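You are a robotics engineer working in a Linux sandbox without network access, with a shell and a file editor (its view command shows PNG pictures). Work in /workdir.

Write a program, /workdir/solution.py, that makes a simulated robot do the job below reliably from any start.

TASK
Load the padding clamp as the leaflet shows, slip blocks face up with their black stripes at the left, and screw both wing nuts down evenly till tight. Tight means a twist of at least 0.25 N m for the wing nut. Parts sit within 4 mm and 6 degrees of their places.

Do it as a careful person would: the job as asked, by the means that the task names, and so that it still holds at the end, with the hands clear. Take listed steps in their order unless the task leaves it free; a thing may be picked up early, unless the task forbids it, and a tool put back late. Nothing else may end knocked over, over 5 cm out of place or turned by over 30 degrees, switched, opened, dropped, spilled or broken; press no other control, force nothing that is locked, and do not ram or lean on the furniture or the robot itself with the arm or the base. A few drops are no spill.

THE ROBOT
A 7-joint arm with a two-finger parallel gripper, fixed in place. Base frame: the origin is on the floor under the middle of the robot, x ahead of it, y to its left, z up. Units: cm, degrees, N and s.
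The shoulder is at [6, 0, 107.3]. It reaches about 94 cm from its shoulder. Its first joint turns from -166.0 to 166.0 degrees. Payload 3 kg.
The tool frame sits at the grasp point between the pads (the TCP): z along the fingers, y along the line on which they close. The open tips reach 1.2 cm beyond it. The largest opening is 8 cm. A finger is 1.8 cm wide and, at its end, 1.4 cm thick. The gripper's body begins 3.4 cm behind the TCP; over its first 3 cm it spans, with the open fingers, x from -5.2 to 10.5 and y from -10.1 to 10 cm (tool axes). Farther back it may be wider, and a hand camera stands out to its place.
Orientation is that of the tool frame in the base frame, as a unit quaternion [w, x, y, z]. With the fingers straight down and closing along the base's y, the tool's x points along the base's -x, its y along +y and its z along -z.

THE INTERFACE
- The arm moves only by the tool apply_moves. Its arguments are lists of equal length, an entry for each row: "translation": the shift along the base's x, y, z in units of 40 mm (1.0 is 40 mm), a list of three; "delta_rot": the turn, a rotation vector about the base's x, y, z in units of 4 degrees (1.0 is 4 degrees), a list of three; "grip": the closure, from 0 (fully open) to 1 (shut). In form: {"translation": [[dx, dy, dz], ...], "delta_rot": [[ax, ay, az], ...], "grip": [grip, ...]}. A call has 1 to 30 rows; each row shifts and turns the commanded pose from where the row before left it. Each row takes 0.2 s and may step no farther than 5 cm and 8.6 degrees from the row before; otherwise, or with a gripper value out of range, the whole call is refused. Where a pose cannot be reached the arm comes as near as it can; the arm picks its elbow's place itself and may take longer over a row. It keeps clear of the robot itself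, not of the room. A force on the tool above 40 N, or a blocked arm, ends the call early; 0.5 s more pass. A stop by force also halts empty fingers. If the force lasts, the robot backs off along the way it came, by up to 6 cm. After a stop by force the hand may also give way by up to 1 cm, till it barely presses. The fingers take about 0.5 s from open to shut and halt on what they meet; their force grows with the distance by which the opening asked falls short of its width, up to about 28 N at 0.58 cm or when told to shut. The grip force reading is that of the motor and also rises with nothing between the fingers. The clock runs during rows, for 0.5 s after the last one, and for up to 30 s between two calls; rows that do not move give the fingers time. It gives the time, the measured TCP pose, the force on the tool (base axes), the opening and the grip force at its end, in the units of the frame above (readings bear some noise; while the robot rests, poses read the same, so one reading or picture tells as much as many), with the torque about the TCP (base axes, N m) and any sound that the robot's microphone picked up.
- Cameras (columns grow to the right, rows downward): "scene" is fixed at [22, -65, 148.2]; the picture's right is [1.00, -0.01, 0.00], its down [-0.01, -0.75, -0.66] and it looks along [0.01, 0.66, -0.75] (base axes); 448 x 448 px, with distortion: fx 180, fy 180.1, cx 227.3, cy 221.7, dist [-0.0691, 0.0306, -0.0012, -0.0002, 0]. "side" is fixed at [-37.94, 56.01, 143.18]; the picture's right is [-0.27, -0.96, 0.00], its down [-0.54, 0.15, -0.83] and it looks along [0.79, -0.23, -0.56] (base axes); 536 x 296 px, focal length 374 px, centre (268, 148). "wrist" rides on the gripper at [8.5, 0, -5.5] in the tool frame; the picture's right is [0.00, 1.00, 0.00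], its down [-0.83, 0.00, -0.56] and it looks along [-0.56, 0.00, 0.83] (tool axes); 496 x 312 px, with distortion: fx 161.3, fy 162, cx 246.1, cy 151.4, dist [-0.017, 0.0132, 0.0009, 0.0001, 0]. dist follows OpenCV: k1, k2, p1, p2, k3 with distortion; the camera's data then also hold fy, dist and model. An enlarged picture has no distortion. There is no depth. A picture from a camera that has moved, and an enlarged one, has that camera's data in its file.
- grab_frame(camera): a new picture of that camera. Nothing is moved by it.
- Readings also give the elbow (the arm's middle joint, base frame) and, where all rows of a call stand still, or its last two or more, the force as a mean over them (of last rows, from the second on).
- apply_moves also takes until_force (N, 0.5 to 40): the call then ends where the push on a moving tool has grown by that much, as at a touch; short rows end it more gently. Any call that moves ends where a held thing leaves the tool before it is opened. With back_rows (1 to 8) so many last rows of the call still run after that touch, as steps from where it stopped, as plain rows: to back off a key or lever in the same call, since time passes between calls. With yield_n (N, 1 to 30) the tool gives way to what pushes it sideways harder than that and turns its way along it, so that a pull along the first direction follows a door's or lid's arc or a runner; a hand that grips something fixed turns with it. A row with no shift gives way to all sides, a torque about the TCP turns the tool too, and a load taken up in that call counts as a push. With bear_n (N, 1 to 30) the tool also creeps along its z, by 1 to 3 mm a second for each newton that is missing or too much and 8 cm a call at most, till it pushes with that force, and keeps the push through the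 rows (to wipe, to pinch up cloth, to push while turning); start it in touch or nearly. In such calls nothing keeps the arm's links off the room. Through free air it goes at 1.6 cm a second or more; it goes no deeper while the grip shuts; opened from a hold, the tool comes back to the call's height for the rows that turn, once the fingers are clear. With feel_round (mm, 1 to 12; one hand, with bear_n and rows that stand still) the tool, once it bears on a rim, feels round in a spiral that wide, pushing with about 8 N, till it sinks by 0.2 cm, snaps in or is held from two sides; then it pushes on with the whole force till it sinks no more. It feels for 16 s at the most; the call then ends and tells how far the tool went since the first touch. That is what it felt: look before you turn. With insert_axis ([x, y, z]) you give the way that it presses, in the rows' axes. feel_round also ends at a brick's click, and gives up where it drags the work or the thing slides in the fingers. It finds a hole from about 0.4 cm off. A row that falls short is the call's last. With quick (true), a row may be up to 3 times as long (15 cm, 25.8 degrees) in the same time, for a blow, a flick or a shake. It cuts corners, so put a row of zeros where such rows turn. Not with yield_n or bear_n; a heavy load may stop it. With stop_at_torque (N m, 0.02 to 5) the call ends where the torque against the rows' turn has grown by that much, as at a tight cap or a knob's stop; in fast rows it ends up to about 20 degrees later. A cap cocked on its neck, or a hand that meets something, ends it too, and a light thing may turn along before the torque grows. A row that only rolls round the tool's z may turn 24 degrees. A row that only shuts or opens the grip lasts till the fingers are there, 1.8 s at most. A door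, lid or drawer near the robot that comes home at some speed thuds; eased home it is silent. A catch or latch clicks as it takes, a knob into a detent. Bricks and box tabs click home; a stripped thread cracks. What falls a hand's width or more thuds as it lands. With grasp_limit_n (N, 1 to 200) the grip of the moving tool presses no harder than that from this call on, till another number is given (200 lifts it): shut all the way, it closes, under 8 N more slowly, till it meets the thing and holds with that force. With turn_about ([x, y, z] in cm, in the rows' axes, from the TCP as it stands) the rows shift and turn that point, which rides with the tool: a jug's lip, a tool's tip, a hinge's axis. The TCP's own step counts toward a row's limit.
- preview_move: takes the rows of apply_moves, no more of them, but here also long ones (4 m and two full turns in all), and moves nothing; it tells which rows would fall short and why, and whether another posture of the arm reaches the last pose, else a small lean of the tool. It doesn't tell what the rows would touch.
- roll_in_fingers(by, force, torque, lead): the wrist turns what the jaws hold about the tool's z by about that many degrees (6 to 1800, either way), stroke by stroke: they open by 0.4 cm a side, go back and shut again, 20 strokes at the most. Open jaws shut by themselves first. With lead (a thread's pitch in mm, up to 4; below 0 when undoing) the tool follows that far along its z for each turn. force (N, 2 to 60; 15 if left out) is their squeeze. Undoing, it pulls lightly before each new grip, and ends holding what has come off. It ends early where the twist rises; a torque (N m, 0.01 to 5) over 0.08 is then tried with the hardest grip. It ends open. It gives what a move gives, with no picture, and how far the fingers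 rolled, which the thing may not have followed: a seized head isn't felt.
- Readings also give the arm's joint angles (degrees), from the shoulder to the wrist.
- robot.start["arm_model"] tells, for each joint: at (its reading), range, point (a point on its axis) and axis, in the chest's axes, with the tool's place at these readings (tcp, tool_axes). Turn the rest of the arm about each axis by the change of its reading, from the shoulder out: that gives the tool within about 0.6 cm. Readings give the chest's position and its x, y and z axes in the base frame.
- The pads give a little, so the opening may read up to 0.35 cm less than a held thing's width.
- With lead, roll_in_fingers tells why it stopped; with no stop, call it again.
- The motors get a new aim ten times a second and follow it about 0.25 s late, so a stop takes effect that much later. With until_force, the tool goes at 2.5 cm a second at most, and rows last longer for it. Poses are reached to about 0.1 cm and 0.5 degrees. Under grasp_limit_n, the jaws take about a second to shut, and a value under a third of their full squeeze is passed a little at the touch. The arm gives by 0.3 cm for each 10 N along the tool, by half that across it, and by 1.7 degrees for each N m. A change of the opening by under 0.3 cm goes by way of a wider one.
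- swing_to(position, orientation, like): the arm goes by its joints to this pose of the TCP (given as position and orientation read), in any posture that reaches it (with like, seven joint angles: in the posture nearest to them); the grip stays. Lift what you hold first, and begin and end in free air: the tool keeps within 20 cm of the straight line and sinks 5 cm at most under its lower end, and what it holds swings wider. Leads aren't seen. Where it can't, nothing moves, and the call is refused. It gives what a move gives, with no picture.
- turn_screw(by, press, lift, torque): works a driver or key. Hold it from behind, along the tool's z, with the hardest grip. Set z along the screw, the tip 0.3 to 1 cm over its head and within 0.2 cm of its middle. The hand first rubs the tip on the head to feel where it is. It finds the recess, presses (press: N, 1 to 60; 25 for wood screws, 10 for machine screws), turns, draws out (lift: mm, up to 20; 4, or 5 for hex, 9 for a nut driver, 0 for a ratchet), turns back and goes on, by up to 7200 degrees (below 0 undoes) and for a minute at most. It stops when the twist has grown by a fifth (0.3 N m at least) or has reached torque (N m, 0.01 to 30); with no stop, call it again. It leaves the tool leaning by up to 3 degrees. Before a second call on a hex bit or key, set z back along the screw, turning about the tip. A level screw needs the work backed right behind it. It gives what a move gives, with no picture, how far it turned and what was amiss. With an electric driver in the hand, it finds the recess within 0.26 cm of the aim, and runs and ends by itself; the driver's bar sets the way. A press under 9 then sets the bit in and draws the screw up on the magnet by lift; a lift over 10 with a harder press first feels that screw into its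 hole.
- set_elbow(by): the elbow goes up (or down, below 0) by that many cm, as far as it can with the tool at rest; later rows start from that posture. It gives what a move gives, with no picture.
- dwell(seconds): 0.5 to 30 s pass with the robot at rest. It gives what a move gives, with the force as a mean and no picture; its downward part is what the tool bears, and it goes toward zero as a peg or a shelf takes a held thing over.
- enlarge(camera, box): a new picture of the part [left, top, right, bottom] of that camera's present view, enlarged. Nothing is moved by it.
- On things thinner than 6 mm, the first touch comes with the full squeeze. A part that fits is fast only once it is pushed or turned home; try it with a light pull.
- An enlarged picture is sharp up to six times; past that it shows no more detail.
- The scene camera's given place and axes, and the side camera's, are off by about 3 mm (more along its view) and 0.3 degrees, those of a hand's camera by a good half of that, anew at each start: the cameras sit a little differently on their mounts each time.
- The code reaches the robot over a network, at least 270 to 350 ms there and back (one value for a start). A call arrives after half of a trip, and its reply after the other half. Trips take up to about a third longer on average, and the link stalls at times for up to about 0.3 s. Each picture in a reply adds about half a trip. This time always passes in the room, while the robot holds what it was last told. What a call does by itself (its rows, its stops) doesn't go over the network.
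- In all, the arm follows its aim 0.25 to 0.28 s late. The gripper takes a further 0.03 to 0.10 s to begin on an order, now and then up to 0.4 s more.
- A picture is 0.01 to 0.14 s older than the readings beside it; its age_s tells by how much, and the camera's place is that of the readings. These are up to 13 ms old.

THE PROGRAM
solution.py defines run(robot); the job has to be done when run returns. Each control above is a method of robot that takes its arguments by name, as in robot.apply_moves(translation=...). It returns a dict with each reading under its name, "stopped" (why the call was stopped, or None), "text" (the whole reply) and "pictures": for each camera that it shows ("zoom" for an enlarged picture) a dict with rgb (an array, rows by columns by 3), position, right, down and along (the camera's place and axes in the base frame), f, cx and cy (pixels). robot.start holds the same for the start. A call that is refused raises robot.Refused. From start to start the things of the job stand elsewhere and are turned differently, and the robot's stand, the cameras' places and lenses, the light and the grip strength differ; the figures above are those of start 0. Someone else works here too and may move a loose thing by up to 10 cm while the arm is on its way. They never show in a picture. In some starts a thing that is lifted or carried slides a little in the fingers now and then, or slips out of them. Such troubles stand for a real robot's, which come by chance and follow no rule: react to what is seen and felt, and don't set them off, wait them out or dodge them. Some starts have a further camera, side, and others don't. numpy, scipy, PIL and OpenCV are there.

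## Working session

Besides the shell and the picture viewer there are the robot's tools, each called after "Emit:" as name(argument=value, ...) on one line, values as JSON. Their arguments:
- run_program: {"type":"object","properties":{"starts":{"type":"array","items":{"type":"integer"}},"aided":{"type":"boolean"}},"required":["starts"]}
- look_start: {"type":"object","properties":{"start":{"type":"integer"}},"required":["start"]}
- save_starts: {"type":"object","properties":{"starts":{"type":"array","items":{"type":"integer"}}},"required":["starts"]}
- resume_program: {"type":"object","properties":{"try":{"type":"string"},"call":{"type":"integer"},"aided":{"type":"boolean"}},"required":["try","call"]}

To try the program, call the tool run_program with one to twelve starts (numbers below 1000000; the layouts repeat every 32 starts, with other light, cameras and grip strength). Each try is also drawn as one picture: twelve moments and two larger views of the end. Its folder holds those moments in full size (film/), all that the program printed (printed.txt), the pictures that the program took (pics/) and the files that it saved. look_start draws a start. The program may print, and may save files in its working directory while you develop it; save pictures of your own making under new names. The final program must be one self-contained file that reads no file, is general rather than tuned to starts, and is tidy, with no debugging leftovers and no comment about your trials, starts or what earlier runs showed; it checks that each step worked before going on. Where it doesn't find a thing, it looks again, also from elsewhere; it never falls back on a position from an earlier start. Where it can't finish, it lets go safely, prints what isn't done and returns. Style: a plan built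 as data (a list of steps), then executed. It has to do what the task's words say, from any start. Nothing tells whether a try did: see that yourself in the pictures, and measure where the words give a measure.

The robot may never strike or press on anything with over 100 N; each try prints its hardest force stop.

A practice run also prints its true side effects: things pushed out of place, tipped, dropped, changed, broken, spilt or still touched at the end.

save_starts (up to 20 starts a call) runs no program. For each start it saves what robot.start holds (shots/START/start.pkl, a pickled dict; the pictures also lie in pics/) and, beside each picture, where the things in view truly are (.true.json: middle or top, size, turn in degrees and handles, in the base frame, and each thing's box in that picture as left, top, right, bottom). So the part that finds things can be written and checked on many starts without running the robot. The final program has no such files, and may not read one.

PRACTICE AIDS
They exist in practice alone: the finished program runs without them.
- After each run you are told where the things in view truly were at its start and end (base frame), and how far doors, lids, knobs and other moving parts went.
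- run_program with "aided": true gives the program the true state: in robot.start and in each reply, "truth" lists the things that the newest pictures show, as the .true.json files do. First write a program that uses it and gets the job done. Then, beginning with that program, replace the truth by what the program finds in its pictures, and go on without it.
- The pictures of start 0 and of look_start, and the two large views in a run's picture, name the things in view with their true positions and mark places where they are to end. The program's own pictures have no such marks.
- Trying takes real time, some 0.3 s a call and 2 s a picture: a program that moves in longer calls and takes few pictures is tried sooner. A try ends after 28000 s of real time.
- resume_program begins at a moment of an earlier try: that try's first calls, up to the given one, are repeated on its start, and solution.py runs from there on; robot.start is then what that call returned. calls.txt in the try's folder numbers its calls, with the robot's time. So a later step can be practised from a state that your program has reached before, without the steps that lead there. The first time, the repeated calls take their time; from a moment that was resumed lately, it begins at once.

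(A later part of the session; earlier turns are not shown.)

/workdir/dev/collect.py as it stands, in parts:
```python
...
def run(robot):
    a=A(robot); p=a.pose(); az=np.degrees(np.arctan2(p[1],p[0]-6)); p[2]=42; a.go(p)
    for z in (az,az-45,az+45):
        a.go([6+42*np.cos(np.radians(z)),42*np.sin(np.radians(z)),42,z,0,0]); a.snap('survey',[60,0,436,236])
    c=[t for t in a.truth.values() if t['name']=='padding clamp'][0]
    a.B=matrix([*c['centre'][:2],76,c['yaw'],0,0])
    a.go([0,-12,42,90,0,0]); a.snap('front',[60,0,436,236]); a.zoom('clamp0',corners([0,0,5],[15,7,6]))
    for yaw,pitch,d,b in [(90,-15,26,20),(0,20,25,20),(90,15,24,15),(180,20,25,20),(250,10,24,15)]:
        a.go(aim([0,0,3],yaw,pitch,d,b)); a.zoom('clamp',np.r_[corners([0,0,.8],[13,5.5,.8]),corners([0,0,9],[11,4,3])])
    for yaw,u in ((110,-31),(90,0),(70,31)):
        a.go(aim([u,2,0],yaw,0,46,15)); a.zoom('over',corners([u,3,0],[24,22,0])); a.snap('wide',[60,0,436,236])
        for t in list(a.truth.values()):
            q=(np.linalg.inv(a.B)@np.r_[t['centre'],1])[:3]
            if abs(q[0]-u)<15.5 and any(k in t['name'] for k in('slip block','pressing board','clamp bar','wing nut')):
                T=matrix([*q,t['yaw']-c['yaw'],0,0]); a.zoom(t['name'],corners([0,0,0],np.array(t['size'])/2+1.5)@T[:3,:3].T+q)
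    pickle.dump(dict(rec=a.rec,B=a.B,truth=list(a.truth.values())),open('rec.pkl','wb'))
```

View /workdir/dev/m1.png

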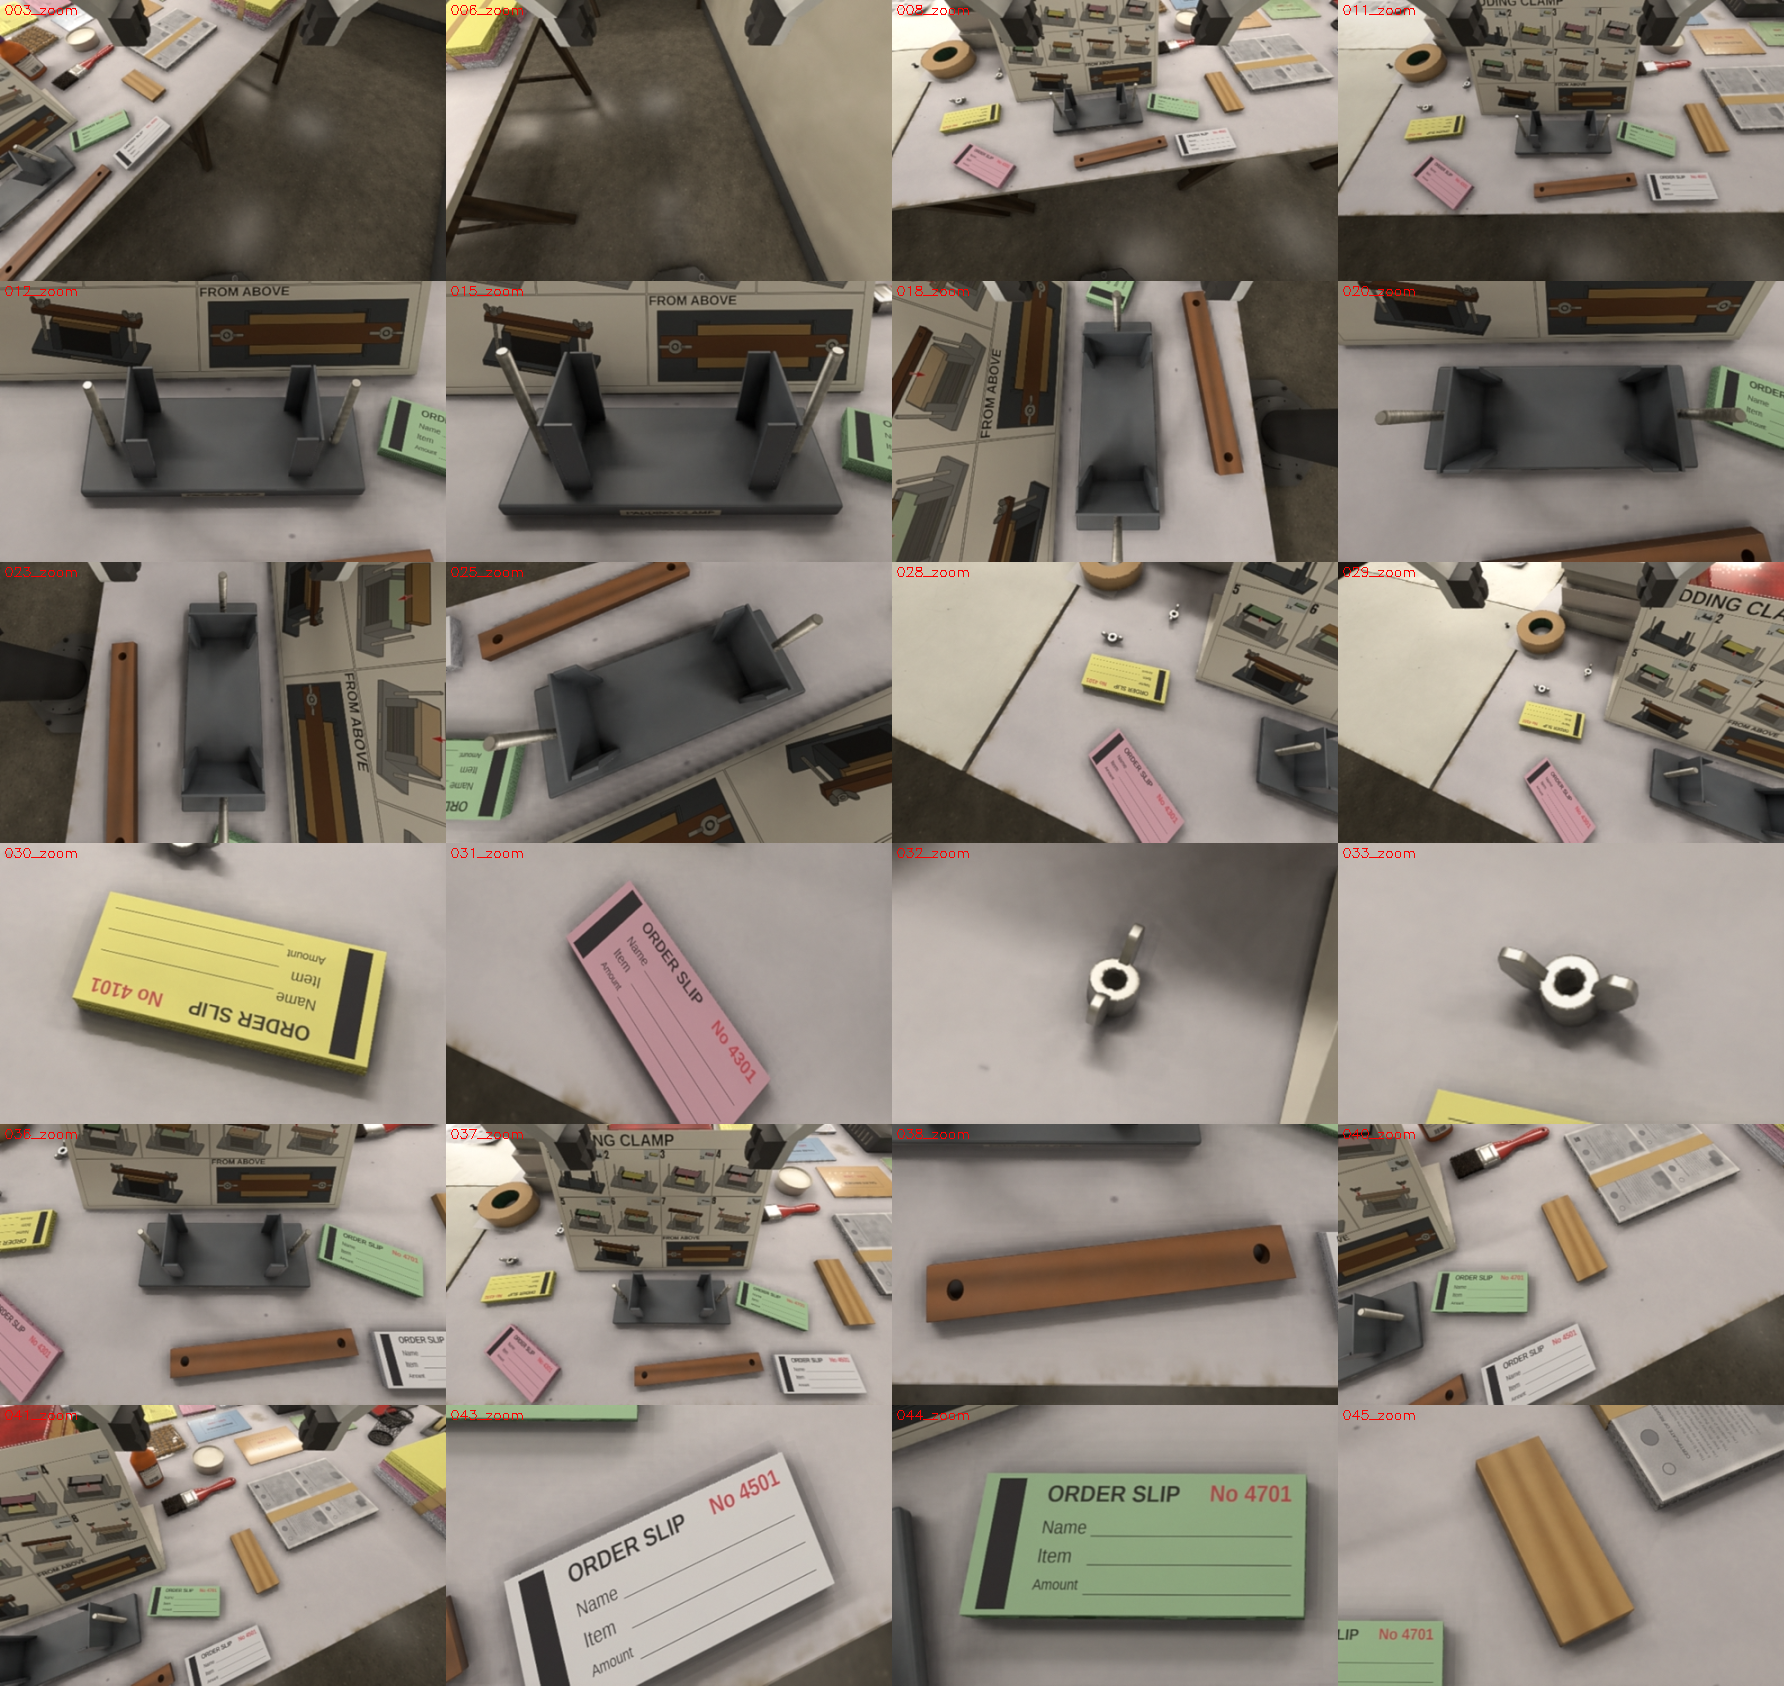

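```bash
cd /workdir; sed -i 's/for yaw,u in ((110,-31),(90,0),(70,31)):/for yaw,u in ((90,-31),(90,0),(90,31)):/; s/aim(\[u,2,0\],yaw,0,46,15)/aim([u,2,0],yaw,0,46,20)/' dev/collect.py; cp dev/collect.py solution.py
```

```text
(no output)
```

Emit:
run_program(starts=[0,1,2,3,4,5,38,7,8,9,10,11], aided=true)

```text
start 0: the program crashed; ended at 12 s after 7 calls; force stops 0; side effects: none; picture: runs/019_start0/film.png
truly, at the start (base frame, cm): yellow slip block middle [31.4, 52.1, 76.8], turned -50.0 degrees; pink slip block middle [21.8, 50.1, 76.8], turned -47.0 degrees; white slip block middle [63.9, 9.0, 76.8], turned 132.0 degrees; green slip block middle [66.6, 19.8, 76.8], turned -34.0 degrees; plywood pressing board middle [77.2, 23.0, 76.8], turned -52.0 degrees; brown clamp bar middle [37.4, 33.1, 76.7], turned -40.0 degrees; wing nut middle [35.6, 62.6, 77.0], turned 99.0 degrees; wing nut middle [24.3, 70.2, 77.0], turned 168.0 degrees; padding clamp middle [47.5, 37.6, 81.9], turned -45.0 degrees
truly, at the end (base frame, cm): yellow slip block middle [31.4, 52.1, 76.8], turned -50.0 degrees; pink slip block middle [21.8, 50.1, 76.8], turned -47.0 degrees; white slip block middle [63.9, 9.0, 76.8], turned 132.0 degrees; green slip block middle [66.6, 19.8, 76.8], turned -34.0 degrees; plywood pressing board middle [77.2, 23.0, 76.8], turned -52.0 degrees; brown clamp bar middle [37.4, 33.1, 76.7], turned -40.0 degrees; wing nut middle [35.6, 62.6, 77.0], turned 99.0 degrees; wing nut middle [24.3, 70.2, 77.0], turned 168.0 degrees
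Traceback (most recent call last):
  File "solution.py", line 40, in run
    c=[t for t in a.truth.values() if t['name']=='padding clamp'][0]
      ~~~~~~~~~~~~~~~~~~~~~~~~~~~~~~~~~~~~~~~~~~~~~~~~~~~~~~~~~~~^^^
IndexError: list index out of range

start 1: the program crashed; ended at 13 s after 7 calls; force stops 0; side effects: none; picture: runs/019_start1/film.png
truly, at the start (base frame, cm): yellow slip block middle [28.4, 60.6, 76.8], turned -35.0 degrees; pink slip block middle [24.4, 50.7, 76.8], turned -33.0 degrees; white slip block middle [63.2, 14.3, 76.8], turned -65.0 degrees; green slip block middle [65.6, 25.4, 76.8], turned 138.0 degrees; plywood pressing board middle [80.3, 30.5, 76.8], turned -17.0 degrees; brown clamp bar middle [43.4, 30.9, 76.7], turned 145.0 degrees; wing nut middle [32.4, 68.1, 77.0], turned 46.0 degrees; wing nut middle [32.0, 75.9, 77.0], turned 60.0 degrees; padding clamp middle [47.5, 44.7, 81.9], turned -45.0 degrees; leaflet middle [59.4, 56.6, 89.3], turned -45.0 degrees
truly, at the end (base frame, cm): yellow slip block middle [28.4, 60.6, 76.8], turned -35.0 degrees; pink slip block middle [24.4, 50.7, 76.8], turned -33.0 degrees; white slip block middle [63.2, 14.3, 76.8], turned -65.0 degrees; green slip block middle [65.6, 25.4, 76.8], turned 138.0 degrees; plywood pressing board middle [80.3, 30.5, 76.8], turned -17.0 degrees; brown clamp bar middle [43.4, 30.9, 76.7], turned 145.0 degrees; wing nut middle [32.4, 68.1, 77.0], turned 46.0 degrees; wing nut middle [32.0, 75.9, 77.0], turned 60.0 degrees
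Traceback (most recent call last):
  File "solution.py", line 40, in run
    c=[t for t in a.truth.values() if t['name']=='padding clamp'][0]
      ~~~~~~~~~~~~~~~~~~~~~~~~~~~~~~~~~~~~~~~~~~~~~~~~~~~~~~~~~~~^^^
IndexError: list index out of range

start 2: the program crashed; ended at 14 s after 7 calls; force stops 0; side effects: none; picture: runs/019_start2/film.png
truly, at the start (base frame, cm): yellow slip block middle [33.7, 46.9, 76.8], turned -22.0 degrees; pink slip block middle [21.4, 43.3, 76.8], turned 135.0 degrees; white slip block middle [62.8, 7.5, 76.8], turned 122.0 degrees; green slip block middle [68.0, 17.1, 76.8], turned -59.0 degrees; plywood pressing board middle [77.6, 20.7, 76.8], turned -41.0 degrees; brown clamp bar middle [46.2, 25.0, 76.7], turned -53.0 degrees; wing nut middle [26.1, 61.3, 77.0], turned 24.0 degrees; wing nut middle [25.6, 69.2, 77.0], turned 87.0 degrees; padding clamp middle [51.1, 34.1, 81.9], turned -45.0 degrees; leaflet middle [60.4, 47.7, 89.3], turned -45.0 degrees
truly, at the end (base frame, cm): yellow slip block middle [33.7, 46.9, 76.8], turned -22.0 degrees; pink slip block middle [21.4, 43.3, 76.8], turned 135.0 degrees; white slip block middle [62.8, 7.5, 76.8], turned 122.0 degrees; green slip block middle [68.0, 17.1, 76.8], turned -59.0 degrees; plywood pressing board middle [77.6, 20.7, 76.8], turned -41.0 degrees; brown clamp bar middle [46.2, 25.0, 76.7], turned -53.0 degrees; wing nut middle [26.1, 61.3, 77.0], turned 24.0 degrees; wing nut middle [25.6, 69.2, 77.0], turned 87.0 degrees
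Traceback (most recent call last):
  File "solution.py", line 40, in run
    c=[t for t in a.truth.values() if t['name']=='padding clamp'][0]
      ~~~~~~~~~~~~~~~~~~~~~~~~~~~~~~~~~~~~~~~~~~~~~~~~~~~~~~~~~~~^^^
IndexError: list index out of range

start 3: the program ran to its end; ended at 55 s after 37 calls; force stops 0; side effects: none; picture: runs/019_start3/film.png
truly, at the start (base frame, cm): yellow slip block middle [18.2, 59.2, 76.8], turned -46.0 degrees; pink slip block middle [6.3, 56.1, 76.8], turned -79.0 degrees; white slip block middle [41.8, 19.0, 76.8], turned 122.0 degrees; green slip block middle [47.1, 27.8, 76.8], turned 134.0 degrees; plywood pressing board middle [65.9, 27.2, 76.8], turned -165.0 degrees; brown clamp bar middle [22.6, 39.4, 76.7], turned -36.0 degrees; wing nut middle [26.4, 73.0, 77.0], turned 59.0 degrees; wing nut middle [21.0, 76.0, 77.0], turned 51.0 degrees; padding clamp middle [33.4, 44.7, 81.9], turned -45.0 degrees; leaflet middle [45.3, 56.6, 89.3], turned -45.0 degrees; paste brush middle [73.5, 39.6, 76.8], turned 143.0 degrees
truly, at the end (base frame, cm): yellow slip block middle [18.2, 59.2, 76.8], turned -46.0 degrees; pink slip block middle [6.3, 56.1, 76.8], turned -79.0 degrees; white slip block middle [41.8, 19.0, 76.8], turned 122.0 degrees; green slip block middle [47.1, 27.8, 76.8], turned 134.0 degrees; plywood pressing board middle [65.9, 27.2, 76.8], turned -165.0 degrees; brown clamp bar middle [22.6, 39.4, 76.7], turned -36.0 degrees; wing nut middle [26.4, 73.0, 77.0], turned 59.0 degrees; wing nut middle [21.0, 76.0, 77.0], turned 51.0 degrees

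start 4: the program ran to its end; ended at 55 s after 37 calls; force stops 0; side effects: none; picture: runs/019_start4/film.png
truly, at the start (base frame, cm): yellow slip block middle [29.9, 48.6, 76.8], turned -38.0 degrees; pink slip block middle [23.8, 38.8, 76.8], turned -76.0 degrees; white slip block middle [58.3, 3.7, 76.8], turned -42.0 degrees; green slip block middle [66.4, 10.3, 76.8], turned -25.0 degrees; plywood pressing board middle [79.4, 14.4, 76.8], turned 128.0 degrees; brown clamp bar middle [40.5, 23.4, 76.7], turned -54.0 degrees; wing nut middle [36.8, 59.5, 77.0], turned 160.0 degrees; wing nut middle [16.3, 55.1, 77.0], turned -78.0 degrees; padding clamp middle [47.5, 30.5, 81.9], turned -45.0 degrees; leaflet middle [59.4, 42.5, 89.3], turned -45.0 degrees; red wrapped booklet pack middle [70.3, 56.7, 98.1], turned 135.0 degrees
truly, at the end (base frame, cm): yellow slip block middle [29.9, 48.6, 76.8], turned -38.0 degrees; pink slip block middle [23.8, 38.8, 76.8], turned -76.0 degrees; white slip block middle [58.3, 3.7, 76.8], turned -42.0 degrees; green slip block middle [66.4, 10.3, 76.8], turned -25.0 degrees; plywood pressing board middle [79.4, 14.4, 76.8], turned 128.0 degrees; brown clamp bar middle [40.5, 23.4, 76.7], turned -54.0 degrees; wing nut middle [36.8, 59.5, 77.0], turned 160.0 degrees; wing nut middle [16.3, 55.1, 77.0], turned -78.0 degrees

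start 5: the program ran to its end; ended at 55 s after 37 calls; force stops 0; side effects: none; picture: runs/019_start5/film.png
truly, at the start (base frame, cm): yellow slip block middle [35.4, 56.9, 76.8], turned -47.0 degrees; pink slip block middle [24.4, 55.0, 76.8], turned 118.0 degrees; white slip block middle [63.1, 17.0, 76.8], turned -52.0 degrees; green slip block middle [70.9, 21.3, 76.8], turned -50.0 degrees; plywood pressing board middle [81.5, 24.5, 76.8], turned 140.0 degrees; brown clamp bar middle [47.0, 31.7, 76.7], turned -49.0 degrees; wing nut middle [37.0, 66.2, 77.0], turned -34.0 degrees; wing nut middle [32.4, 76.2, 77.0], turned 75.0 degrees; padding clamp middle [51.1, 41.2, 81.9], turned -45.0 degrees; leaflet middle [63.0, 53.1, 89.3], turned -45.0 degrees
truly, at the end (base frame, cm): yellow slip block middle [35.4, 56.9, 76.8], turned -47.0 degrees; pink slip block middle [24.4, 55.0, 76.8], turned 118.0 degrees; white slip block middle [63.1, 17.0, 76.8], turned -52.0 degrees; green slip block middle [70.9, 21.3, 76.8], turned -50.0 degrees; plywood pressing board middle [81.5, 24.5, 76.8], turned 140.0 degrees; brown clamp bar middle [47.0, 31.7, 76.7], turned -49.0 degrees; wing nut middle [37.0, 66.2, 77.0], turned -34.0 degrees; wing nut middle [32.4, 76.2, 77.0], turned 75.0 degrees

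start 38: the program crashed; ended at 12 s after 7 calls; force stops 0; side effects: none; picture: runs/019_start38/film.png
truly, at the start (base frame, cm): yellow slip block middle [29.0, 67.5, 76.8], turned 141.0 degrees; pink slip block middle [23.9, 53.4, 76.8], turned -76.0 degrees; white slip block middle [60.9, 14.1, 76.8], turned -45.0 degrees; green slip block middle [65.7, 25.7, 76.8], turned -66.0 degrees; plywood pressing board middle [79.7, 16.1, 76.8], turned 47.0 degrees; brown clamp bar middle [46.3, 29.4, 76.7], turned 141.0 degrees; wing nut middle [42.6, 75.0, 77.0], turned -144.0 degrees; wing nut middle [29.8, 75.6, 77.0], turned -42.0 degrees; padding clamp middle [51.1, 41.2, 81.9], turned -45.0 degrees
truly, at the end (base frame, cm): yellow slip block middle [29.0, 67.5, 76.8], turned 141.0 degrees; pink slip block middle [23.9, 53.4, 76.8], turned -76.0 degrees; white slip block middle [60.9, 14.1, 76.8], turned -45.0 degrees; green slip block middle [65.7, 25.7, 76.8], turned -66.0 degrees; plywood pressing board middle [79.7, 16.1, 76.8], turned 47.0 degrees; brown clamp bar middle [46.3, 29.4, 76.7], turned 141.0 degrees; wing nut middle [42.6, 75.0, 77.0], turned -144.0 degrees; wing nut middle [29.8, 75.6, 77.0], turned -42.0 degrees
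Traceback (most recent call last):
  File "solution.py", line 40, in run
    c=[t for t in a.truth.values() if t['name']=='padding clamp'][0]
      ~~~~~~~~~~~~~~~~~~~~~~~~~~~~~~~~~~~~~~~~~~~~~~~~~~~~~~~~~~~^^^
IndexError: list index out of range

start 7: the program crashed; ended at 13 s after 7 calls; force stops 0; side effects: none; picture: runs/019_start7/film.png
truly, at the start (base frame, cm): yellow slip block middle [30.4, 57.3, 76.8], turned -47.0 degrees; pink slip block middle [22.2, 53.8, 76.8], turned -44.0 degrees; white slip block middle [53.8, 16.4, 76.8], turned -39.0 degrees; green slip block middle [67.8, 21.1, 76.8], turned -12.0 degrees; plywood pressing board middle [78.7, 26.6, 76.8], turned -35.0 degrees; brown clamp bar middle [28.7, 38.4, 76.7], turned -43.0 degrees; wing nut middle [36.2, 72.3, 77.0], turned -90.0 degrees; wing nut middle [24.6, 71.0, 77.0], turned -50.0 degrees; padding clamp middle [44.0, 41.2, 81.9], turned -45.0 degrees
truly, at the end (base frame, cm): yellow slip block middle [30.4, 57.3, 76.8], turned -47.0 degrees; pink slip block middle [22.2, 53.8, 76.8], turned -44.0 degrees; white slip block middle [53.8, 16.4, 76.8], turned -39.0 degrees; green slip block middle [67.8, 21.1, 76.8], turned -12.0 degrees; plywood pressing board middle [78.7, 26.6, 76.8], turned -35.0 degrees; brown clamp bar middle [28.7, 38.4, 76.7], turned -43.0 degrees; wing nut middle [36.2, 72.3, 77.0], turned -90.0 degrees; wing nut middle [24.6, 71.0, 77.0], turned -50.0 degrees
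Traceback (most recent call last):
  File "solution.py", line 40, in run
    c=[t for t in a.truth.values() if t['name']=='padding clamp'][0]
      ~~~~~~~~~~~~~~~~~~~~~~~~~~~~~~~~~~~~~~~~~~~~~~~~~~~~~~~~~~~^^^
IndexError: list index out of range

start 8: the program ran to its end; ended at 53 s after 37 calls; force stops 0; side effects: none; picture: runs/019_start8/film.png
truly, at the start (base frame, cm): yellow slip block middle [32.9, 54.7, 76.8], turned -49.0 degrees; pink slip block middle [25.8, 44.9, 76.8], turned 129.0 degrees; white slip block middle [58.5, 11.7, 76.8], turned -69.0 degrees; green slip block middle [64.5, 20.2, 76.8], turned -40.0 degrees; plywood pressing board middle [76.1, 25.5, 76.8], turned 4.0 degrees; brown clamp bar middle [44.0, 28.1, 76.7], turned -41.0 degrees; wing nut middle [38.2, 66.0, 77.0], turned 178.0 degrees; wing nut middle [23.1, 73.2, 77.0], turned 179.0 degrees
truly, at the end (base frame, cm): yellow slip block middle [32.9, 54.7, 76.8], turned -49.0 degrees; pink slip block middle [25.8, 44.9, 76.8], turned 129.0 degrees; white slip block middle [58.5, 11.7, 76.8], turned -69.0 degrees; green slip block middle [64.5, 20.2, 76.8], turned -40.0 degrees; plywood pressing board middle [76.1, 25.5, 76.8], turned 4.0 degrees; brown clamp bar middle [44.0, 28.1, 76.7], turned -41.0 degrees; wing nut middle [38.2, 66.0, 77.0], turned 178.0 degrees; wing nut middle [23.1, 73.2, 77.0], turned 179.0 degrees

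start 9: the program ran to its end; ended at 58 s after 37 calls; force stops 0; side effects: none; picture: runs/019_start9/film.png
truly, at the start (base frame, cm): yellow slip block middle [18.0, 55.4, 76.8], turned -41.0 degrees; pink slip block middle [8.6, 50.8, 76.8], turned 158.0 degrees; white slip block middle [42.8, 14.5, 76.8], turned -48.0 degrees; green slip block middle [50.1, 21.3, 76.8], turned -50.0 degrees; plywood pressing board middle [66.0, 19.5, 76.8], turned -140.0 degrees; brown clamp bar middle [27.4, 30.0, 76.7], turned -43.0 degrees; wing nut middle [25.1, 69.5, 77.0], turned 99.0 degrees; wing nut middle [5.1, 63.1, 77.0], turned -141.0 degrees; padding clamp middle [33.4, 37.6, 81.9], turned -45.0 degrees; leaflet middle [45.3, 49.5, 89.3], turned -45.0 degrees
truly, at the end (base frame, cm): yellow slip block middle [18.0, 55.4, 76.8], turned -41.0 degrees; pink slip block middle [8.6, 50.8, 76.8], turned 158.0 degrees; white slip block middle [42.8, 14.5, 76.8], turned -48.0 degrees; green slip block middle [50.1, 21.3, 76.8], turned -50.0 degrees; plywood pressing board middle [66.0, 19.5, 76.8], turned -140.0 degrees; brown clamp bar middle [27.4, 30.0, 76.7], turned -43.0 degrees; wing nut middle [25.1, 69.5, 77.0], turned 99.0 degrees; wing nut middle [5.1, 63.1, 77.0], turned -141.0 degrees
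short [-20.15642605  32.86093998  42.         128.51884795   0.
   0.        ] [  9.64642605  -0.80093998   0.28       -15.00866985  -0.0628464
  -0.09587525] None
short [-6.10627649e+00  7.47803196e-16  1.99245194e+01  1.80000000e+02
  2.00000000e+01  0.00000000e+00] [  5.01026098   5.36694047  -0.48451937 -71.63312613  -3.91798144
  -0.2137057 ] None

start 10: the program ran to its end; ended at 55 s after 37 calls; force stops 0; side effects: none; picture: runs/019_start10/film.png
truly, at the start (base frame, cm): yellow slip block middle [28.5, 55.4, 76.8], turned -38.0 degrees; pink slip block middle [24.1, 46.1, 76.8], turned -30.0 degrees; white slip block middle [59.5, 13.8, 76.8], turned -38.0 degrees; green slip block middle [64.7, 22.0, 76.8], turned -42.0 degrees; plywood pressing board middle [83.5, 24.4, 76.8], turned 135.0 degrees; brown clamp bar middle [42.9, 29.7, 76.7], turned -49.0 degrees; wing nut middle [29.3, 66.7, 77.0], turned -53.0 degrees; wing nut middle [18.1, 64.8, 77.0], turned 35.0 degrees; padding clamp middle [47.5, 37.6, 81.9], turned -45.0 degrees
truly, at the end (base frame, cm): yellow slip block middle [28.5, 55.4, 76.8], turned -38.0 degrees; pink slip block middle [24.1, 46.1, 76.8], turned -30.0 degrees; white slip block middle [59.5, 13.8, 76.8], turned -38.0 degrees; green slip block middle [64.7, 22.0, 76.8], turned -42.0 degrees; plywood pressing board middle [83.5, 24.4, 76.8], turned 135.0 degrees; brown clamp bar middle [42.9, 29.7, 76.7], turned -49.0 degrees; wing nut middle [29.3, 66.7, 77.0], turned -53.0 degrees; wing nut middle [18.1, 64.8, 77.0], turned 35.0 degrees

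start 11: the program ran to its end; ended at 53 s after 37 calls; force stops 0; side effects: none; picture: runs/019_start11/film.png
truly, at the start (base frame, cm): yellow slip block middle [29.2, 58.3, 76.8], turned -45.0 degrees; pink slip block middle [21.5, 50.1, 76.8], turned 139.0 degrees; white slip block middle [58.2, 14.5, 76.8], turned -41.0 degrees; green slip block middle [66.3, 17.9, 76.8], turned -47.0 degrees; plywood pressing board middle [79.9, 22.1, 76.8], turned -104.0 degrees; brown clamp bar middle [41.9, 27.6, 76.7], turned -30.0 degrees; wing nut middle [37.8, 50.7, 77.0], turned 19.0 degrees; wing nut middle [38.8, 66.0, 77.0], turned -108.0 degrees
truly, at the end (base frame, cm): yellow slip block middle [29.2, 58.3, 76.8], turned -45.0 degrees; pink slip block middle [21.5, 50.1, 76.8], turned 139.0 degrees; white slip block middle [58.2, 14.5, 76.8], turned -41.0 degrees; green slip block middle [66.3, 17.9, 76.8], turned -47.0 degrees; plywood pressing board middle [79.9, 22.1, 76.8], turned -104.0 degrees; brown clamp bar middle [41.9, 27.6, 76.7], turned -30.0 degrees; wing nut middle [37.8, 50.7, 77.0], turned 19.0 degrees; wing nut middle [38.8, 66.0, 77.0], turned -108.0 degrees
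```

Emit:
run_program(starts=[12,13,14,15,16,17,18,19,20,21,22,23], aided=true)

```text
start 12: the program ran to its end; ended at 55 s after 37 calls; force stops 0; side effects: none; picture: runs/020_start12/film.png
truly, at the start (base frame, cm): yellow slip block middle [29.1, 62.0, 76.8], turned -34.0 degrees; pink slip block middle [24.0, 52.8, 76.8], turned -38.0 degrees; white slip block middle [60.0, 17.9, 76.8], turned -44.0 degrees; green slip block middle [62.8, 29.3, 76.8], turned 134.0 degrees; plywood pressing board middle [80.8, 22.8, 76.8], turned -122.0 degrees; brown clamp bar middle [39.8, 37.7, 76.7], turned -38.0 degrees; wing nut middle [33.4, 70.9, 77.0], turned 80.0 degrees; wing nut middle [25.6, 78.1, 77.0], turned 130.0 degrees
truly, at the end (base frame, cm): yellow slip block middle [29.1, 62.0, 76.8], turned -34.0 degrees; pink slip block middle [24.0, 52.8, 76.8], turned -38.0 degrees; white slip block middle [60.0, 17.9, 76.8], turned -44.0 degrees; green slip block middle [62.8, 29.3, 76.8], turned 134.0 degrees; plywood pressing board middle [80.8, 22.8, 76.8], turned -122.0 degrees; brown clamp bar middle [39.8, 37.7, 76.7], turned -38.0 degrees; wing nut middle [33.4, 70.9, 77.0], turned 80.0 degrees; wing nut middle [25.6, 78.1, 77.0], turned 130.0 degrees

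start 13: the program crashed; ended at 15 s after 7 calls; force stops 0; side effects: none; picture: runs/020_start13/film.png
truly, at the start (base frame, cm): yellow slip block middle [25.6, 57.4, 76.8], turned -57.0 degrees; pink slip block middle [9.1, 59.1, 76.8], turned 137.0 degrees; white slip block middle [52.9, 18.3, 76.8], turned -36.0 degrees; green slip block middle [63.0, 23.2, 76.8], turned -45.0 degrees; plywood pressing board middle [78.3, 28.2, 76.8], turned -38.0 degrees; brown clamp bar middle [36.1, 32.5, 76.7], turned -44.0 degrees; wing nut middle [32.9, 71.6, 77.0], turned -127.0 degrees; wing nut middle [12.6, 69.7, 77.0], turned 149.0 degrees; padding clamp middle [44.0, 41.2, 81.9], turned -45.0 degrees; leaflet middle [55.9, 53.1, 89.3], turned -45.0 degrees
truly, at the end (base frame, cm): yellow slip block middle [25.6, 57.4, 76.8], turned -57.0 degrees; pink slip block middle [9.1, 59.1, 76.8], turned 137.0 degrees; white slip block middle [52.9, 18.3, 76.8], turned -36.0 degrees; green slip block middle [63.0, 23.2, 76.8], turned -45.0 degrees; plywood pressing board middle [78.3, 28.2, 76.8], turned -38.0 degrees; brown clamp bar middle [36.1, 32.5, 76.7], turned -44.0 degrees; wing nut middle [32.9, 71.6, 77.0], turned -127.0 degrees; wing nut middle [12.6, 69.7, 77.0], turned 149.0 degrees
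Traceback (most recent call last):
  File "solution.py", line 40, in run
    c=[t for t in a.truth.values() if t['name']=='padding clamp'][0]
      ~~~~~~~~~~~~~~~~~~~~~~~~~~~~~~~~~~~~~~~~~~~~~~~~~~~~~~~~~~~^^^
IndexError: list index out of range

start 14: the program ran to its end; ended at 58 s after 37 calls; force stops 0; side effects: none; picture: runs/020_start14/film.png
truly, at the start (base frame, cm): yellow slip block middle [31.6, 45.8, 76.8], turned -63.0 degrees; pink slip block middle [18.9, 44.7, 76.8], turned -40.0 degrees; white slip block middle [59.5, 3.8, 76.8], turned -48.0 degrees; green slip block middle [66.1, 8.5, 76.8], turned -41.0 degrees; plywood pressing board middle [77.8, 16.4, 76.8], turned 68.0 degrees; brown clamp bar middle [43.2, 19.8, 76.7], turned -28.0 degrees; wing nut middle [35.0, 60.1, 77.0], turned 94.0 degrees; wing nut middle [27.7, 62.3, 77.0], turned 156.0 degrees; padding clamp middle [47.5, 30.5, 81.9], turned -45.0 degrees; leaflet middle [58.7, 42.6, 89.3], turned -44.0 degrees
truly, at the end (base frame, cm): yellow slip block middle [31.6, 45.8, 76.8], turned -63.0 degrees; pink slip block middle [18.9, 44.7, 76.8], turned -40.0 degrees; white slip block middle [59.5, 3.8, 76.8], turned -48.0 degrees; green slip block middle [66.1, 8.5, 76.8], turned -41.0 degrees; plywood pressing board middle [77.8, 16.4, 76.8], turned 68.0 degrees; brown clamp bar middle [43.2, 19.8, 76.7], turned -28.0 degrees; wing nut middle [35.0, 60.1, 77.0], turned 94.0 degrees; wing nut middle [27.7, 62.3, 77.0], turned 156.0 degrees

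start 15: the program ran to its end; ended at 58 s after 37 calls; force stops 0; side effects: none; picture: runs/020_start15/film.png
truly, at the start (base frame, cm): yellow slip block middle [11.1, 69.1, 76.8], turned -17.0 degrees; pink slip block middle [10.0, 51.8, 76.8], turned -49.0 degrees; white slip block middle [48.8, 16.0, 76.8], turned 149.0 degrees; green slip block middle [53.4, 24.4, 76.8], turned -43.0 degrees; plywood pressing board middle [67.8, 23.8, 76.8], turned -50.0 degrees; brown clamp bar middle [31.7, 32.5, 76.7], turned -47.0 degrees; wing nut middle [26.7, 75.0, 77.0], turned -117.0 degrees; wing nut middle [24.7, 65.9, 77.0], turned 58.0 degrees; padding clamp middle [36.9, 41.2, 81.9], turned -45.0 degrees; leaflet middle [48.8, 53.1, 89.3], turned -45.0 degrees; red wrapped booklet pack middle [59.7, 67.3, 98.1], turned 135.0 degrees; red wrapped booklet pack middle [59.8, 67.5, 94.7], turned 135.0 degrees
truly, at the end (base frame, cm): yellow slip block middle [11.1, 69.1, 76.8], turned -17.0 degrees; pink slip block middle [10.0, 51.8, 76.8], turned -49.0 degrees; white slip block middle [48.8, 16.0, 76.8], turned 149.0 degrees; green slip block middle [53.4, 24.4, 76.8], turned -43.0 degrees; plywood pressing board middle [67.8, 23.8, 76.8], turned -50.0 degrees; brown clamp bar middle [31.7, 32.5, 76.7], turned -47.0 degrees; wing nut middle [26.7, 75.0, 77.0], turned -117.0 degrees; wing nut middle [24.7, 65.9, 77.0], turned 58.0 degrees

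start 16: the program ran to its end; ended at 57 s after 37 calls; force stops 0; side effects: none; picture: runs/020_start16/film.png
truly, at the start (base frame, cm): yellow slip block middle [26.1, 59.4, 76.8], turned -48.0 degrees; pink slip block middle [18.8, 53.5, 76.8], turned 135.0 degrees; white slip block middle [59.4, 10.5, 76.8], turned 167.0 degrees; green slip block middle [60.5, 26.6, 76.8], turned -46.0 degrees; plywood pressing board middle [77.7, 26.7, 76.8], turned -41.0 degrees; brown clamp bar middle [42.6, 27.1, 76.7], turned -59.0 degrees; wing nut middle [36.0, 71.8, 77.0], turned -85.0 degrees; wing nut middle [25.9, 72.9, 77.0], turned -55.0 degrees; padding clamp middle [44.0, 41.2, 81.9], turned -45.0 degrees; leaflet middle [55.4, 52.9, 89.3], turned -45.0 degrees
truly, at the end (base frame, cm): yellow slip block middle [26.1, 59.4, 76.8], turned -48.0 degrees; pink slip block middle [18.8, 53.5, 76.8], turned 135.0 degrees; white slip block middle [59.4, 10.5, 76.8], turned 167.0 degrees; green slip block middle [60.5, 26.6, 76.8], turned -46.0 degrees; plywood pressing board middle [77.7, 26.7, 76.8], turned -41.0 degrees; brown clamp bar middle [42.6, 27.1, 76.7], turned -59.0 degrees; wing nut middle [36.0, 71.8, 77.0], turned -85.0 degrees; wing nut middle [25.9, 72.9, 77.0], turned -55.0 degrees

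start 17: the program crashed; ended at 13 s after 7 calls; force stops 0; side effects: none; picture: runs/020_start17/film.png
truly, at the start (base frame, cm): yellow slip block middle [64.7, 29.8, 76.8], turned -76.0 degrees; pink slip block middle [55.2, 30.6, 76.8], turned -81.0 degrees; white slip block middle [55.6, -19.5, 76.8], turned 73.0 degrees; green slip block middle [65.4, -14.8, 76.8], turned -92.0 degrees; plywood pressing board middle [76.7, -28.9, 76.8], turned 11.0 degrees; brown clamp bar middle [56.3, 4.7, 76.7], turned -96.0 degrees; wing nut middle [76.4, 34.6, 77.0], turned -151.0 degrees; wing nut middle [84.8, 37.2, 77.0], turned 16.0 degrees; padding clamp middle [65.2, 8.0, 81.9], turned -90.0 degrees
truly, at the end (base frame, cm): yellow slip block middle [64.7, 29.8, 76.8], turned -76.0 degrees; pink slip block middle [55.2, 30.6, 76.8], turned -81.0 degrees; white slip block middle [55.6, -19.5, 76.8], turned 73.0 degrees; green slip block middle [65.4, -14.8, 76.8], turned -92.0 degrees; plywood pressing board middle [76.7, -28.9, 76.8], turned 11.0 degrees; brown clamp bar middle [56.3, 4.7, 76.7], turned -96.0 degrees; wing nut middle [76.4, 34.6, 77.0], turned -151.0 degrees
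Traceback (most recent call last):
  File "solution.py", line 40, in run
    c=[t for t in a.truth.values() if t['name']=='padding clamp'][0]
      ~~~~~~~~~~~~~~~~~~~~~~~~~~~~~~~~~~~~~~~~~~~~~~~~~~~~~~~~~~~^^^
IndexError: list index out of range

start 18: the program ran to its end; ended at 55 s after 37 calls; force stops 0; side effects: none; picture: runs/020_start18/film.png
truly, at the start (base frame, cm): yellow slip block middle [16.1, 61.0, 76.8], turned 149.0 degrees; pink slip block middle [15.6, 47.2, 76.8], turned -46.0 degrees; white slip block middle [51.1, 14.5, 76.8], turned -42.0 degrees; green slip block middle [53.8, 25.7, 76.8], turned -58.0 degrees; plywood pressing board middle [70.8, 19.4, 76.8], turned -141.0 degrees; brown clamp bar middle [34.1, 27.8, 76.7], turned -35.0 degrees; wing nut middle [26.9, 69.2, 77.0], turned 45.0 degrees; wing nut middle [15.7, 75.5, 77.0], turned 122.0 degrees; padding clamp middle [36.9, 41.2, 81.9], turned -45.0 degrees
truly, at the end (base frame, cm): yellow slip block middle [16.1, 61.0, 76.8], turned 149.0 degrees; pink slip block middle [15.6, 47.2, 76.8], turned -46.0 degrees; white slip block middle [51.1, 14.5, 76.8], turned -42.0 degrees; green slip block middle [53.8, 25.7, 76.8], turned -58.0 degrees; plywood pressing board middle [70.8, 19.4, 76.8], turned -141.0 degrees; brown clamp bar middle [34.1, 27.8, 76.7], turned -35.0 degrees; wing nut middle [26.9, 69.2, 77.0], turned 45.0 degrees; wing nut middle [15.7, 75.5, 77.0], turned 122.0 degrees

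start 19: the program ran to its end; ended at 48 s after 36 calls; force stops 0; side effects: none; picture: runs/020_start19/film.png
truly, at the start (base frame, cm): yellow slip block middle [35.3, 56.5, 76.8], turned -36.0 degrees; pink slip block middle [21.0, 55.1, 76.8], turned 105.0 degrees; white slip block middle [57.4, 18.0, 76.8], turned -52.0 degrees; green slip block middle [66.0, 26.1, 76.8], turned -49.0 degrees; plywood pressing board middle [79.7, 19.0, 76.8], turned 39.0 degrees; brown clamp bar middle [43.0, 33.3, 76.7], turned -47.0 degrees; wing nut middle [35.9, 70.8, 77.0], turned -46.0 degrees; wing nut middle [34.4, 78.7, 77.0], turned -87.0 degrees
truly, at the end (base frame, cm): yellow slip block middle [35.3, 56.5, 76.8], turned -36.0 degrees; pink slip block middle [21.0, 55.1, 76.8], turned 105.0 degrees; white slip block middle [57.4, 18.0, 76.8], turned -52.0 degrees; green slip block middle [66.0, 26.1, 76.8], turned -49.0 degrees; plywood pressing board middle [79.7, 19.0, 76.8], turned 39.0 degrees; brown clamp bar middle [43.0, 33.3, 76.7], turned -47.0 degrees; wing nut middle [35.9, 70.8, 77.0], turned -46.0 degrees; wing nut middle [34.4, 78.7, 77.0], turned -87.0 degrees
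short [-19.30509107  33.5209243   42.         127.04931323   0.
   0.        ] [  8.93509107  -1.2809243   -0.04       -13.53924029   0.09587519
  -0.06284649] None
short [8.71865839e-16 6.78686478e+00 1.94874461e+01 9.00000000e+01
 1.50000000e+01 0.00000000e+00] [  3.33047294  -3.72509241   0.14255393 -48.69096439   2.60941702
   0.12399649] None
short [-6.10627649e+00  7.47803196e-16  1.99245194e+01  1.80000000e+02
  2.00000000e+01  0.00000000e+00] [ 9.42260729e+00  3.06177236e+00 -2.94519367e-01 -1.38234455e+02
 -2.39226947e+00  7.88384775e-02] None
short [ -1.82093682  -5.00298281  20.0162206  250.          10.
   0.        ] [ 5.10898336e+00  7.93747595e+00 -3.76220602e-01 -2.07202351e+02
  7.60573448e+00  6.85322414e-03] None
short [-31.          -5.23292659  37.72586056  90.           0.
   0.        ] [ 33.62336616   7.99771411 -17.61586056 -46.35116908  17.13810791
   0.2598539 ] None

start 20: the program ran to its end; ended at 59 s after 37 calls; force stops 0; side effects: none; picture: runs/020_start20/film.png
truly, at the start (base frame, cm): yellow slip block middle [30.9, 54.8, 76.8], turned -67.0 degrees; pink slip block middle [23.5, 46.7, 76.8], turned -52.0 degrees; white slip block middle [57.0, 14.8, 76.8], turned -36.0 degrees; green slip block middle [63.8, 21.4, 76.8], turned -41.0 degrees; plywood pressing board middle [75.7, 22.2, 76.8], turned -49.0 degrees; brown clamp bar middle [38.7, 30.4, 76.7], turned -35.0 degrees; wing nut middle [16.8, 60.8, 77.0], turned 141.0 degrees; wing nut middle [22.4, 67.8, 77.0], turned -150.0 degrees; padding clamp middle [47.5, 37.6, 81.9], turned -45.0 degrees; leaflet middle [59.4, 49.5, 89.3], turned -45.0 degrees; red wrapped booklet pack middle [70.3, 63.8, 98.1], turned 135.0 degrees; red wrapped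 booklet pack middle [70.4, 63.9, 94.7], turned 135.0 degrees
truly, at the end (base frame, cm): yellow slip block middle [30.9, 54.8, 76.8], turned -67.0 degrees; pink slip block middle [23.5, 46.7, 76.8], turned -52.0 degrees; white slip block middle [57.0, 14.8, 76.8], turned -36.0 degrees; green slip block middle [63.8, 21.4, 76.8], turned -41.0 degrees; plywood pressing board middle [75.7, 22.2, 76.8], turned -49.0 degrees; brown clamp bar middle [38.7, 30.4, 76.7], turned -35.0 degrees; wing nut middle [16.8, 60.8, 77.0], turned 141.0 degrees; wing nut middle [22.4, 67.8, 77.0], turned -150.0 degrees

start 21: the program ran to its end; ended at 58 s after 37 calls; force stops 0; side effects: none; picture: runs/020_start21/film.png
truly, at the start (base frame, cm): yellow slip block middle [15.1, 63.9, 76.8], turned 140.0 degrees; pink slip block middle [13.0, 49.7, 76.8], turned -47.0 degrees; white slip block middle [48.5, 13.1, 76.8], turned -48.0 degrees; green slip block middle [57.5, 21.4, 76.8], turned -57.0 degrees; plywood pressing board middle [62.0, 8.1, 76.8], turned -128.0 degrees; brown clamp bar middle [33.4, 31.5, 76.7], turned -40.0 degrees; wing nut middle [28.8, 53.1, 77.0], turned -46.0 degrees; wing nut middle [27.2, 60.5, 77.0], turned 31.0 degrees; padding clamp middle [40.4, 37.6, 81.9], turned -45.0 degrees; leaflet middle [52.4, 49.5, 89.3], turned -45.0 degrees; red wrapped booklet pack middle [63.3, 63.8, 98.1], turned 135.0 degrees
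truly, at the end (base frame, cm): yellow slip block middle [15.1, 63.9, 76.8], turned 140.0 degrees; pink slip block middle [13.0, 49.7, 76.8], turned -47.0 degrees; white slip block middle [48.5, 13.1, 76.8], turned -48.0 degrees; green slip block middle [57.5, 21.4, 76.8], turned -57.0 degrees; plywood pressing board middle [62.0, 8.1, 76.8], turned -128.0 degrees; brown clamp bar middle [33.4, 31.5, 76.7], turned -40.0 degrees; wing nut middle [28.8, 53.1, 77.0], turned -46.0 degrees; wing nut middle [27.2, 60.5, 77.0], turned 31.0 degrees

start 22: the program crashed; ended at 12 s after 7 calls; force stops 0; side effects: none; picture: runs/020_start22/film.png
truly, at the start (base frame, cm): yellow slip block middle [24.9, 71.1, 76.8], turned -137.0 degrees; pink slip block middle [30.6, 51.8, 76.8], turned -48.0 degrees; white slip block middle [65.3, 14.5, 76.8], turned -50.0 degrees; green slip block middle [69.6, 22.3, 76.8], turned -47.0 degrees; plywood pressing board middle [81.2, 24.8, 76.8], turned -41.0 degrees; brown clamp bar middle [42.9, 34.3, 76.7], turned -47.0 degrees; wing nut middle [32.0, 64.2, 77.0], turned 27.0 degrees; wing nut middle [41.0, 80.6, 77.0], turned 75.0 degrees
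truly, at the end (base frame, cm): yellow slip block middle [24.9, 71.1, 76.8], turned -137.0 degrees; pink slip block middle [30.6, 51.8, 76.8], turned -48.0 degrees; white slip block middle [65.3, 14.5, 76.8], turned -50.0 degrees; green slip block middle [69.6, 22.3, 76.8], turned -47.0 degrees; plywood pressing board middle [81.2, 24.8, 76.8], turned -41.0 degrees; brown clamp bar middle [42.9, 34.3, 76.7], turned -47.0 degrees; wing nut middle [32.0, 64.2, 77.0], turned 27.0 degrees; wing nut middle [41.0, 80.6, 77.0], turned 75.0 degrees
Traceback (most recent call last):
  File "solution.py", line 40, in run
    c=[t for t in a.truth.values() if t['name']=='padding clamp'][0]
      ~~~~~~~~~~~~~~~~~~~~~~~~~~~~~~~~~~~~~~~~~~~~~~~~~~~~~~~~~~~^^^
IndexError: list index out of range

start 23: the program ran to its end; ended at 57 s after 37 calls; force stops 0; side effects: none; picture: runs/020_start23/film.png
truly, at the start (base frame, cm): yellow slip block middle [23.0, 59.8, 76.8], turned -42.0 degrees; pink slip block middle [12.8, 58.1, 76.8], turned 130.0 degrees; white slip block middle [49.1, 22.6, 76.8], turned 149.0 degrees; green slip block middle [58.7, 27.9, 76.8], turned -51.0 degrees; plywood pressing board middle [72.2, 30.8, 76.8], turned 126.0 degrees; brown clamp bar middle [28.2, 44.7, 76.7], turned 133.0 degrees; wing nut middle [23.2, 74.1, 77.0], turned 67.0 degrees; wing nut middle [13.7, 77.4, 77.0], turned -36.0 degrees; padding clamp middle [40.4, 44.7, 81.9], turned -45.0 degrees; leaflet middle [49.2, 59.0, 89.3], turned -44.0 degrees
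truly, at the end (base frame, cm): yellow slip block middle [23.0, 59.8, 76.8], turned -42.0 degrees; pink slip block middle [12.8, 58.1, 76.8], turned 130.0 degrees; white slip block middle [49.1, 22.6, 76.8], turned 149.0 degrees; green slip block middle [58.7, 27.9, 76.8], turned -51.0 degrees; plywood pressing board middle [72.2, 30.8, 76.8], turned 126.0 degrees; brown clamp bar middle [28.2, 44.7, 76.7], turned 133.0 degrees; wing nut middle [23.2, 74.1, 77.0], turned 67.0 degrees; wing nut middle [13.7, 77.4, 77.0], turned -36.0 degrees
```

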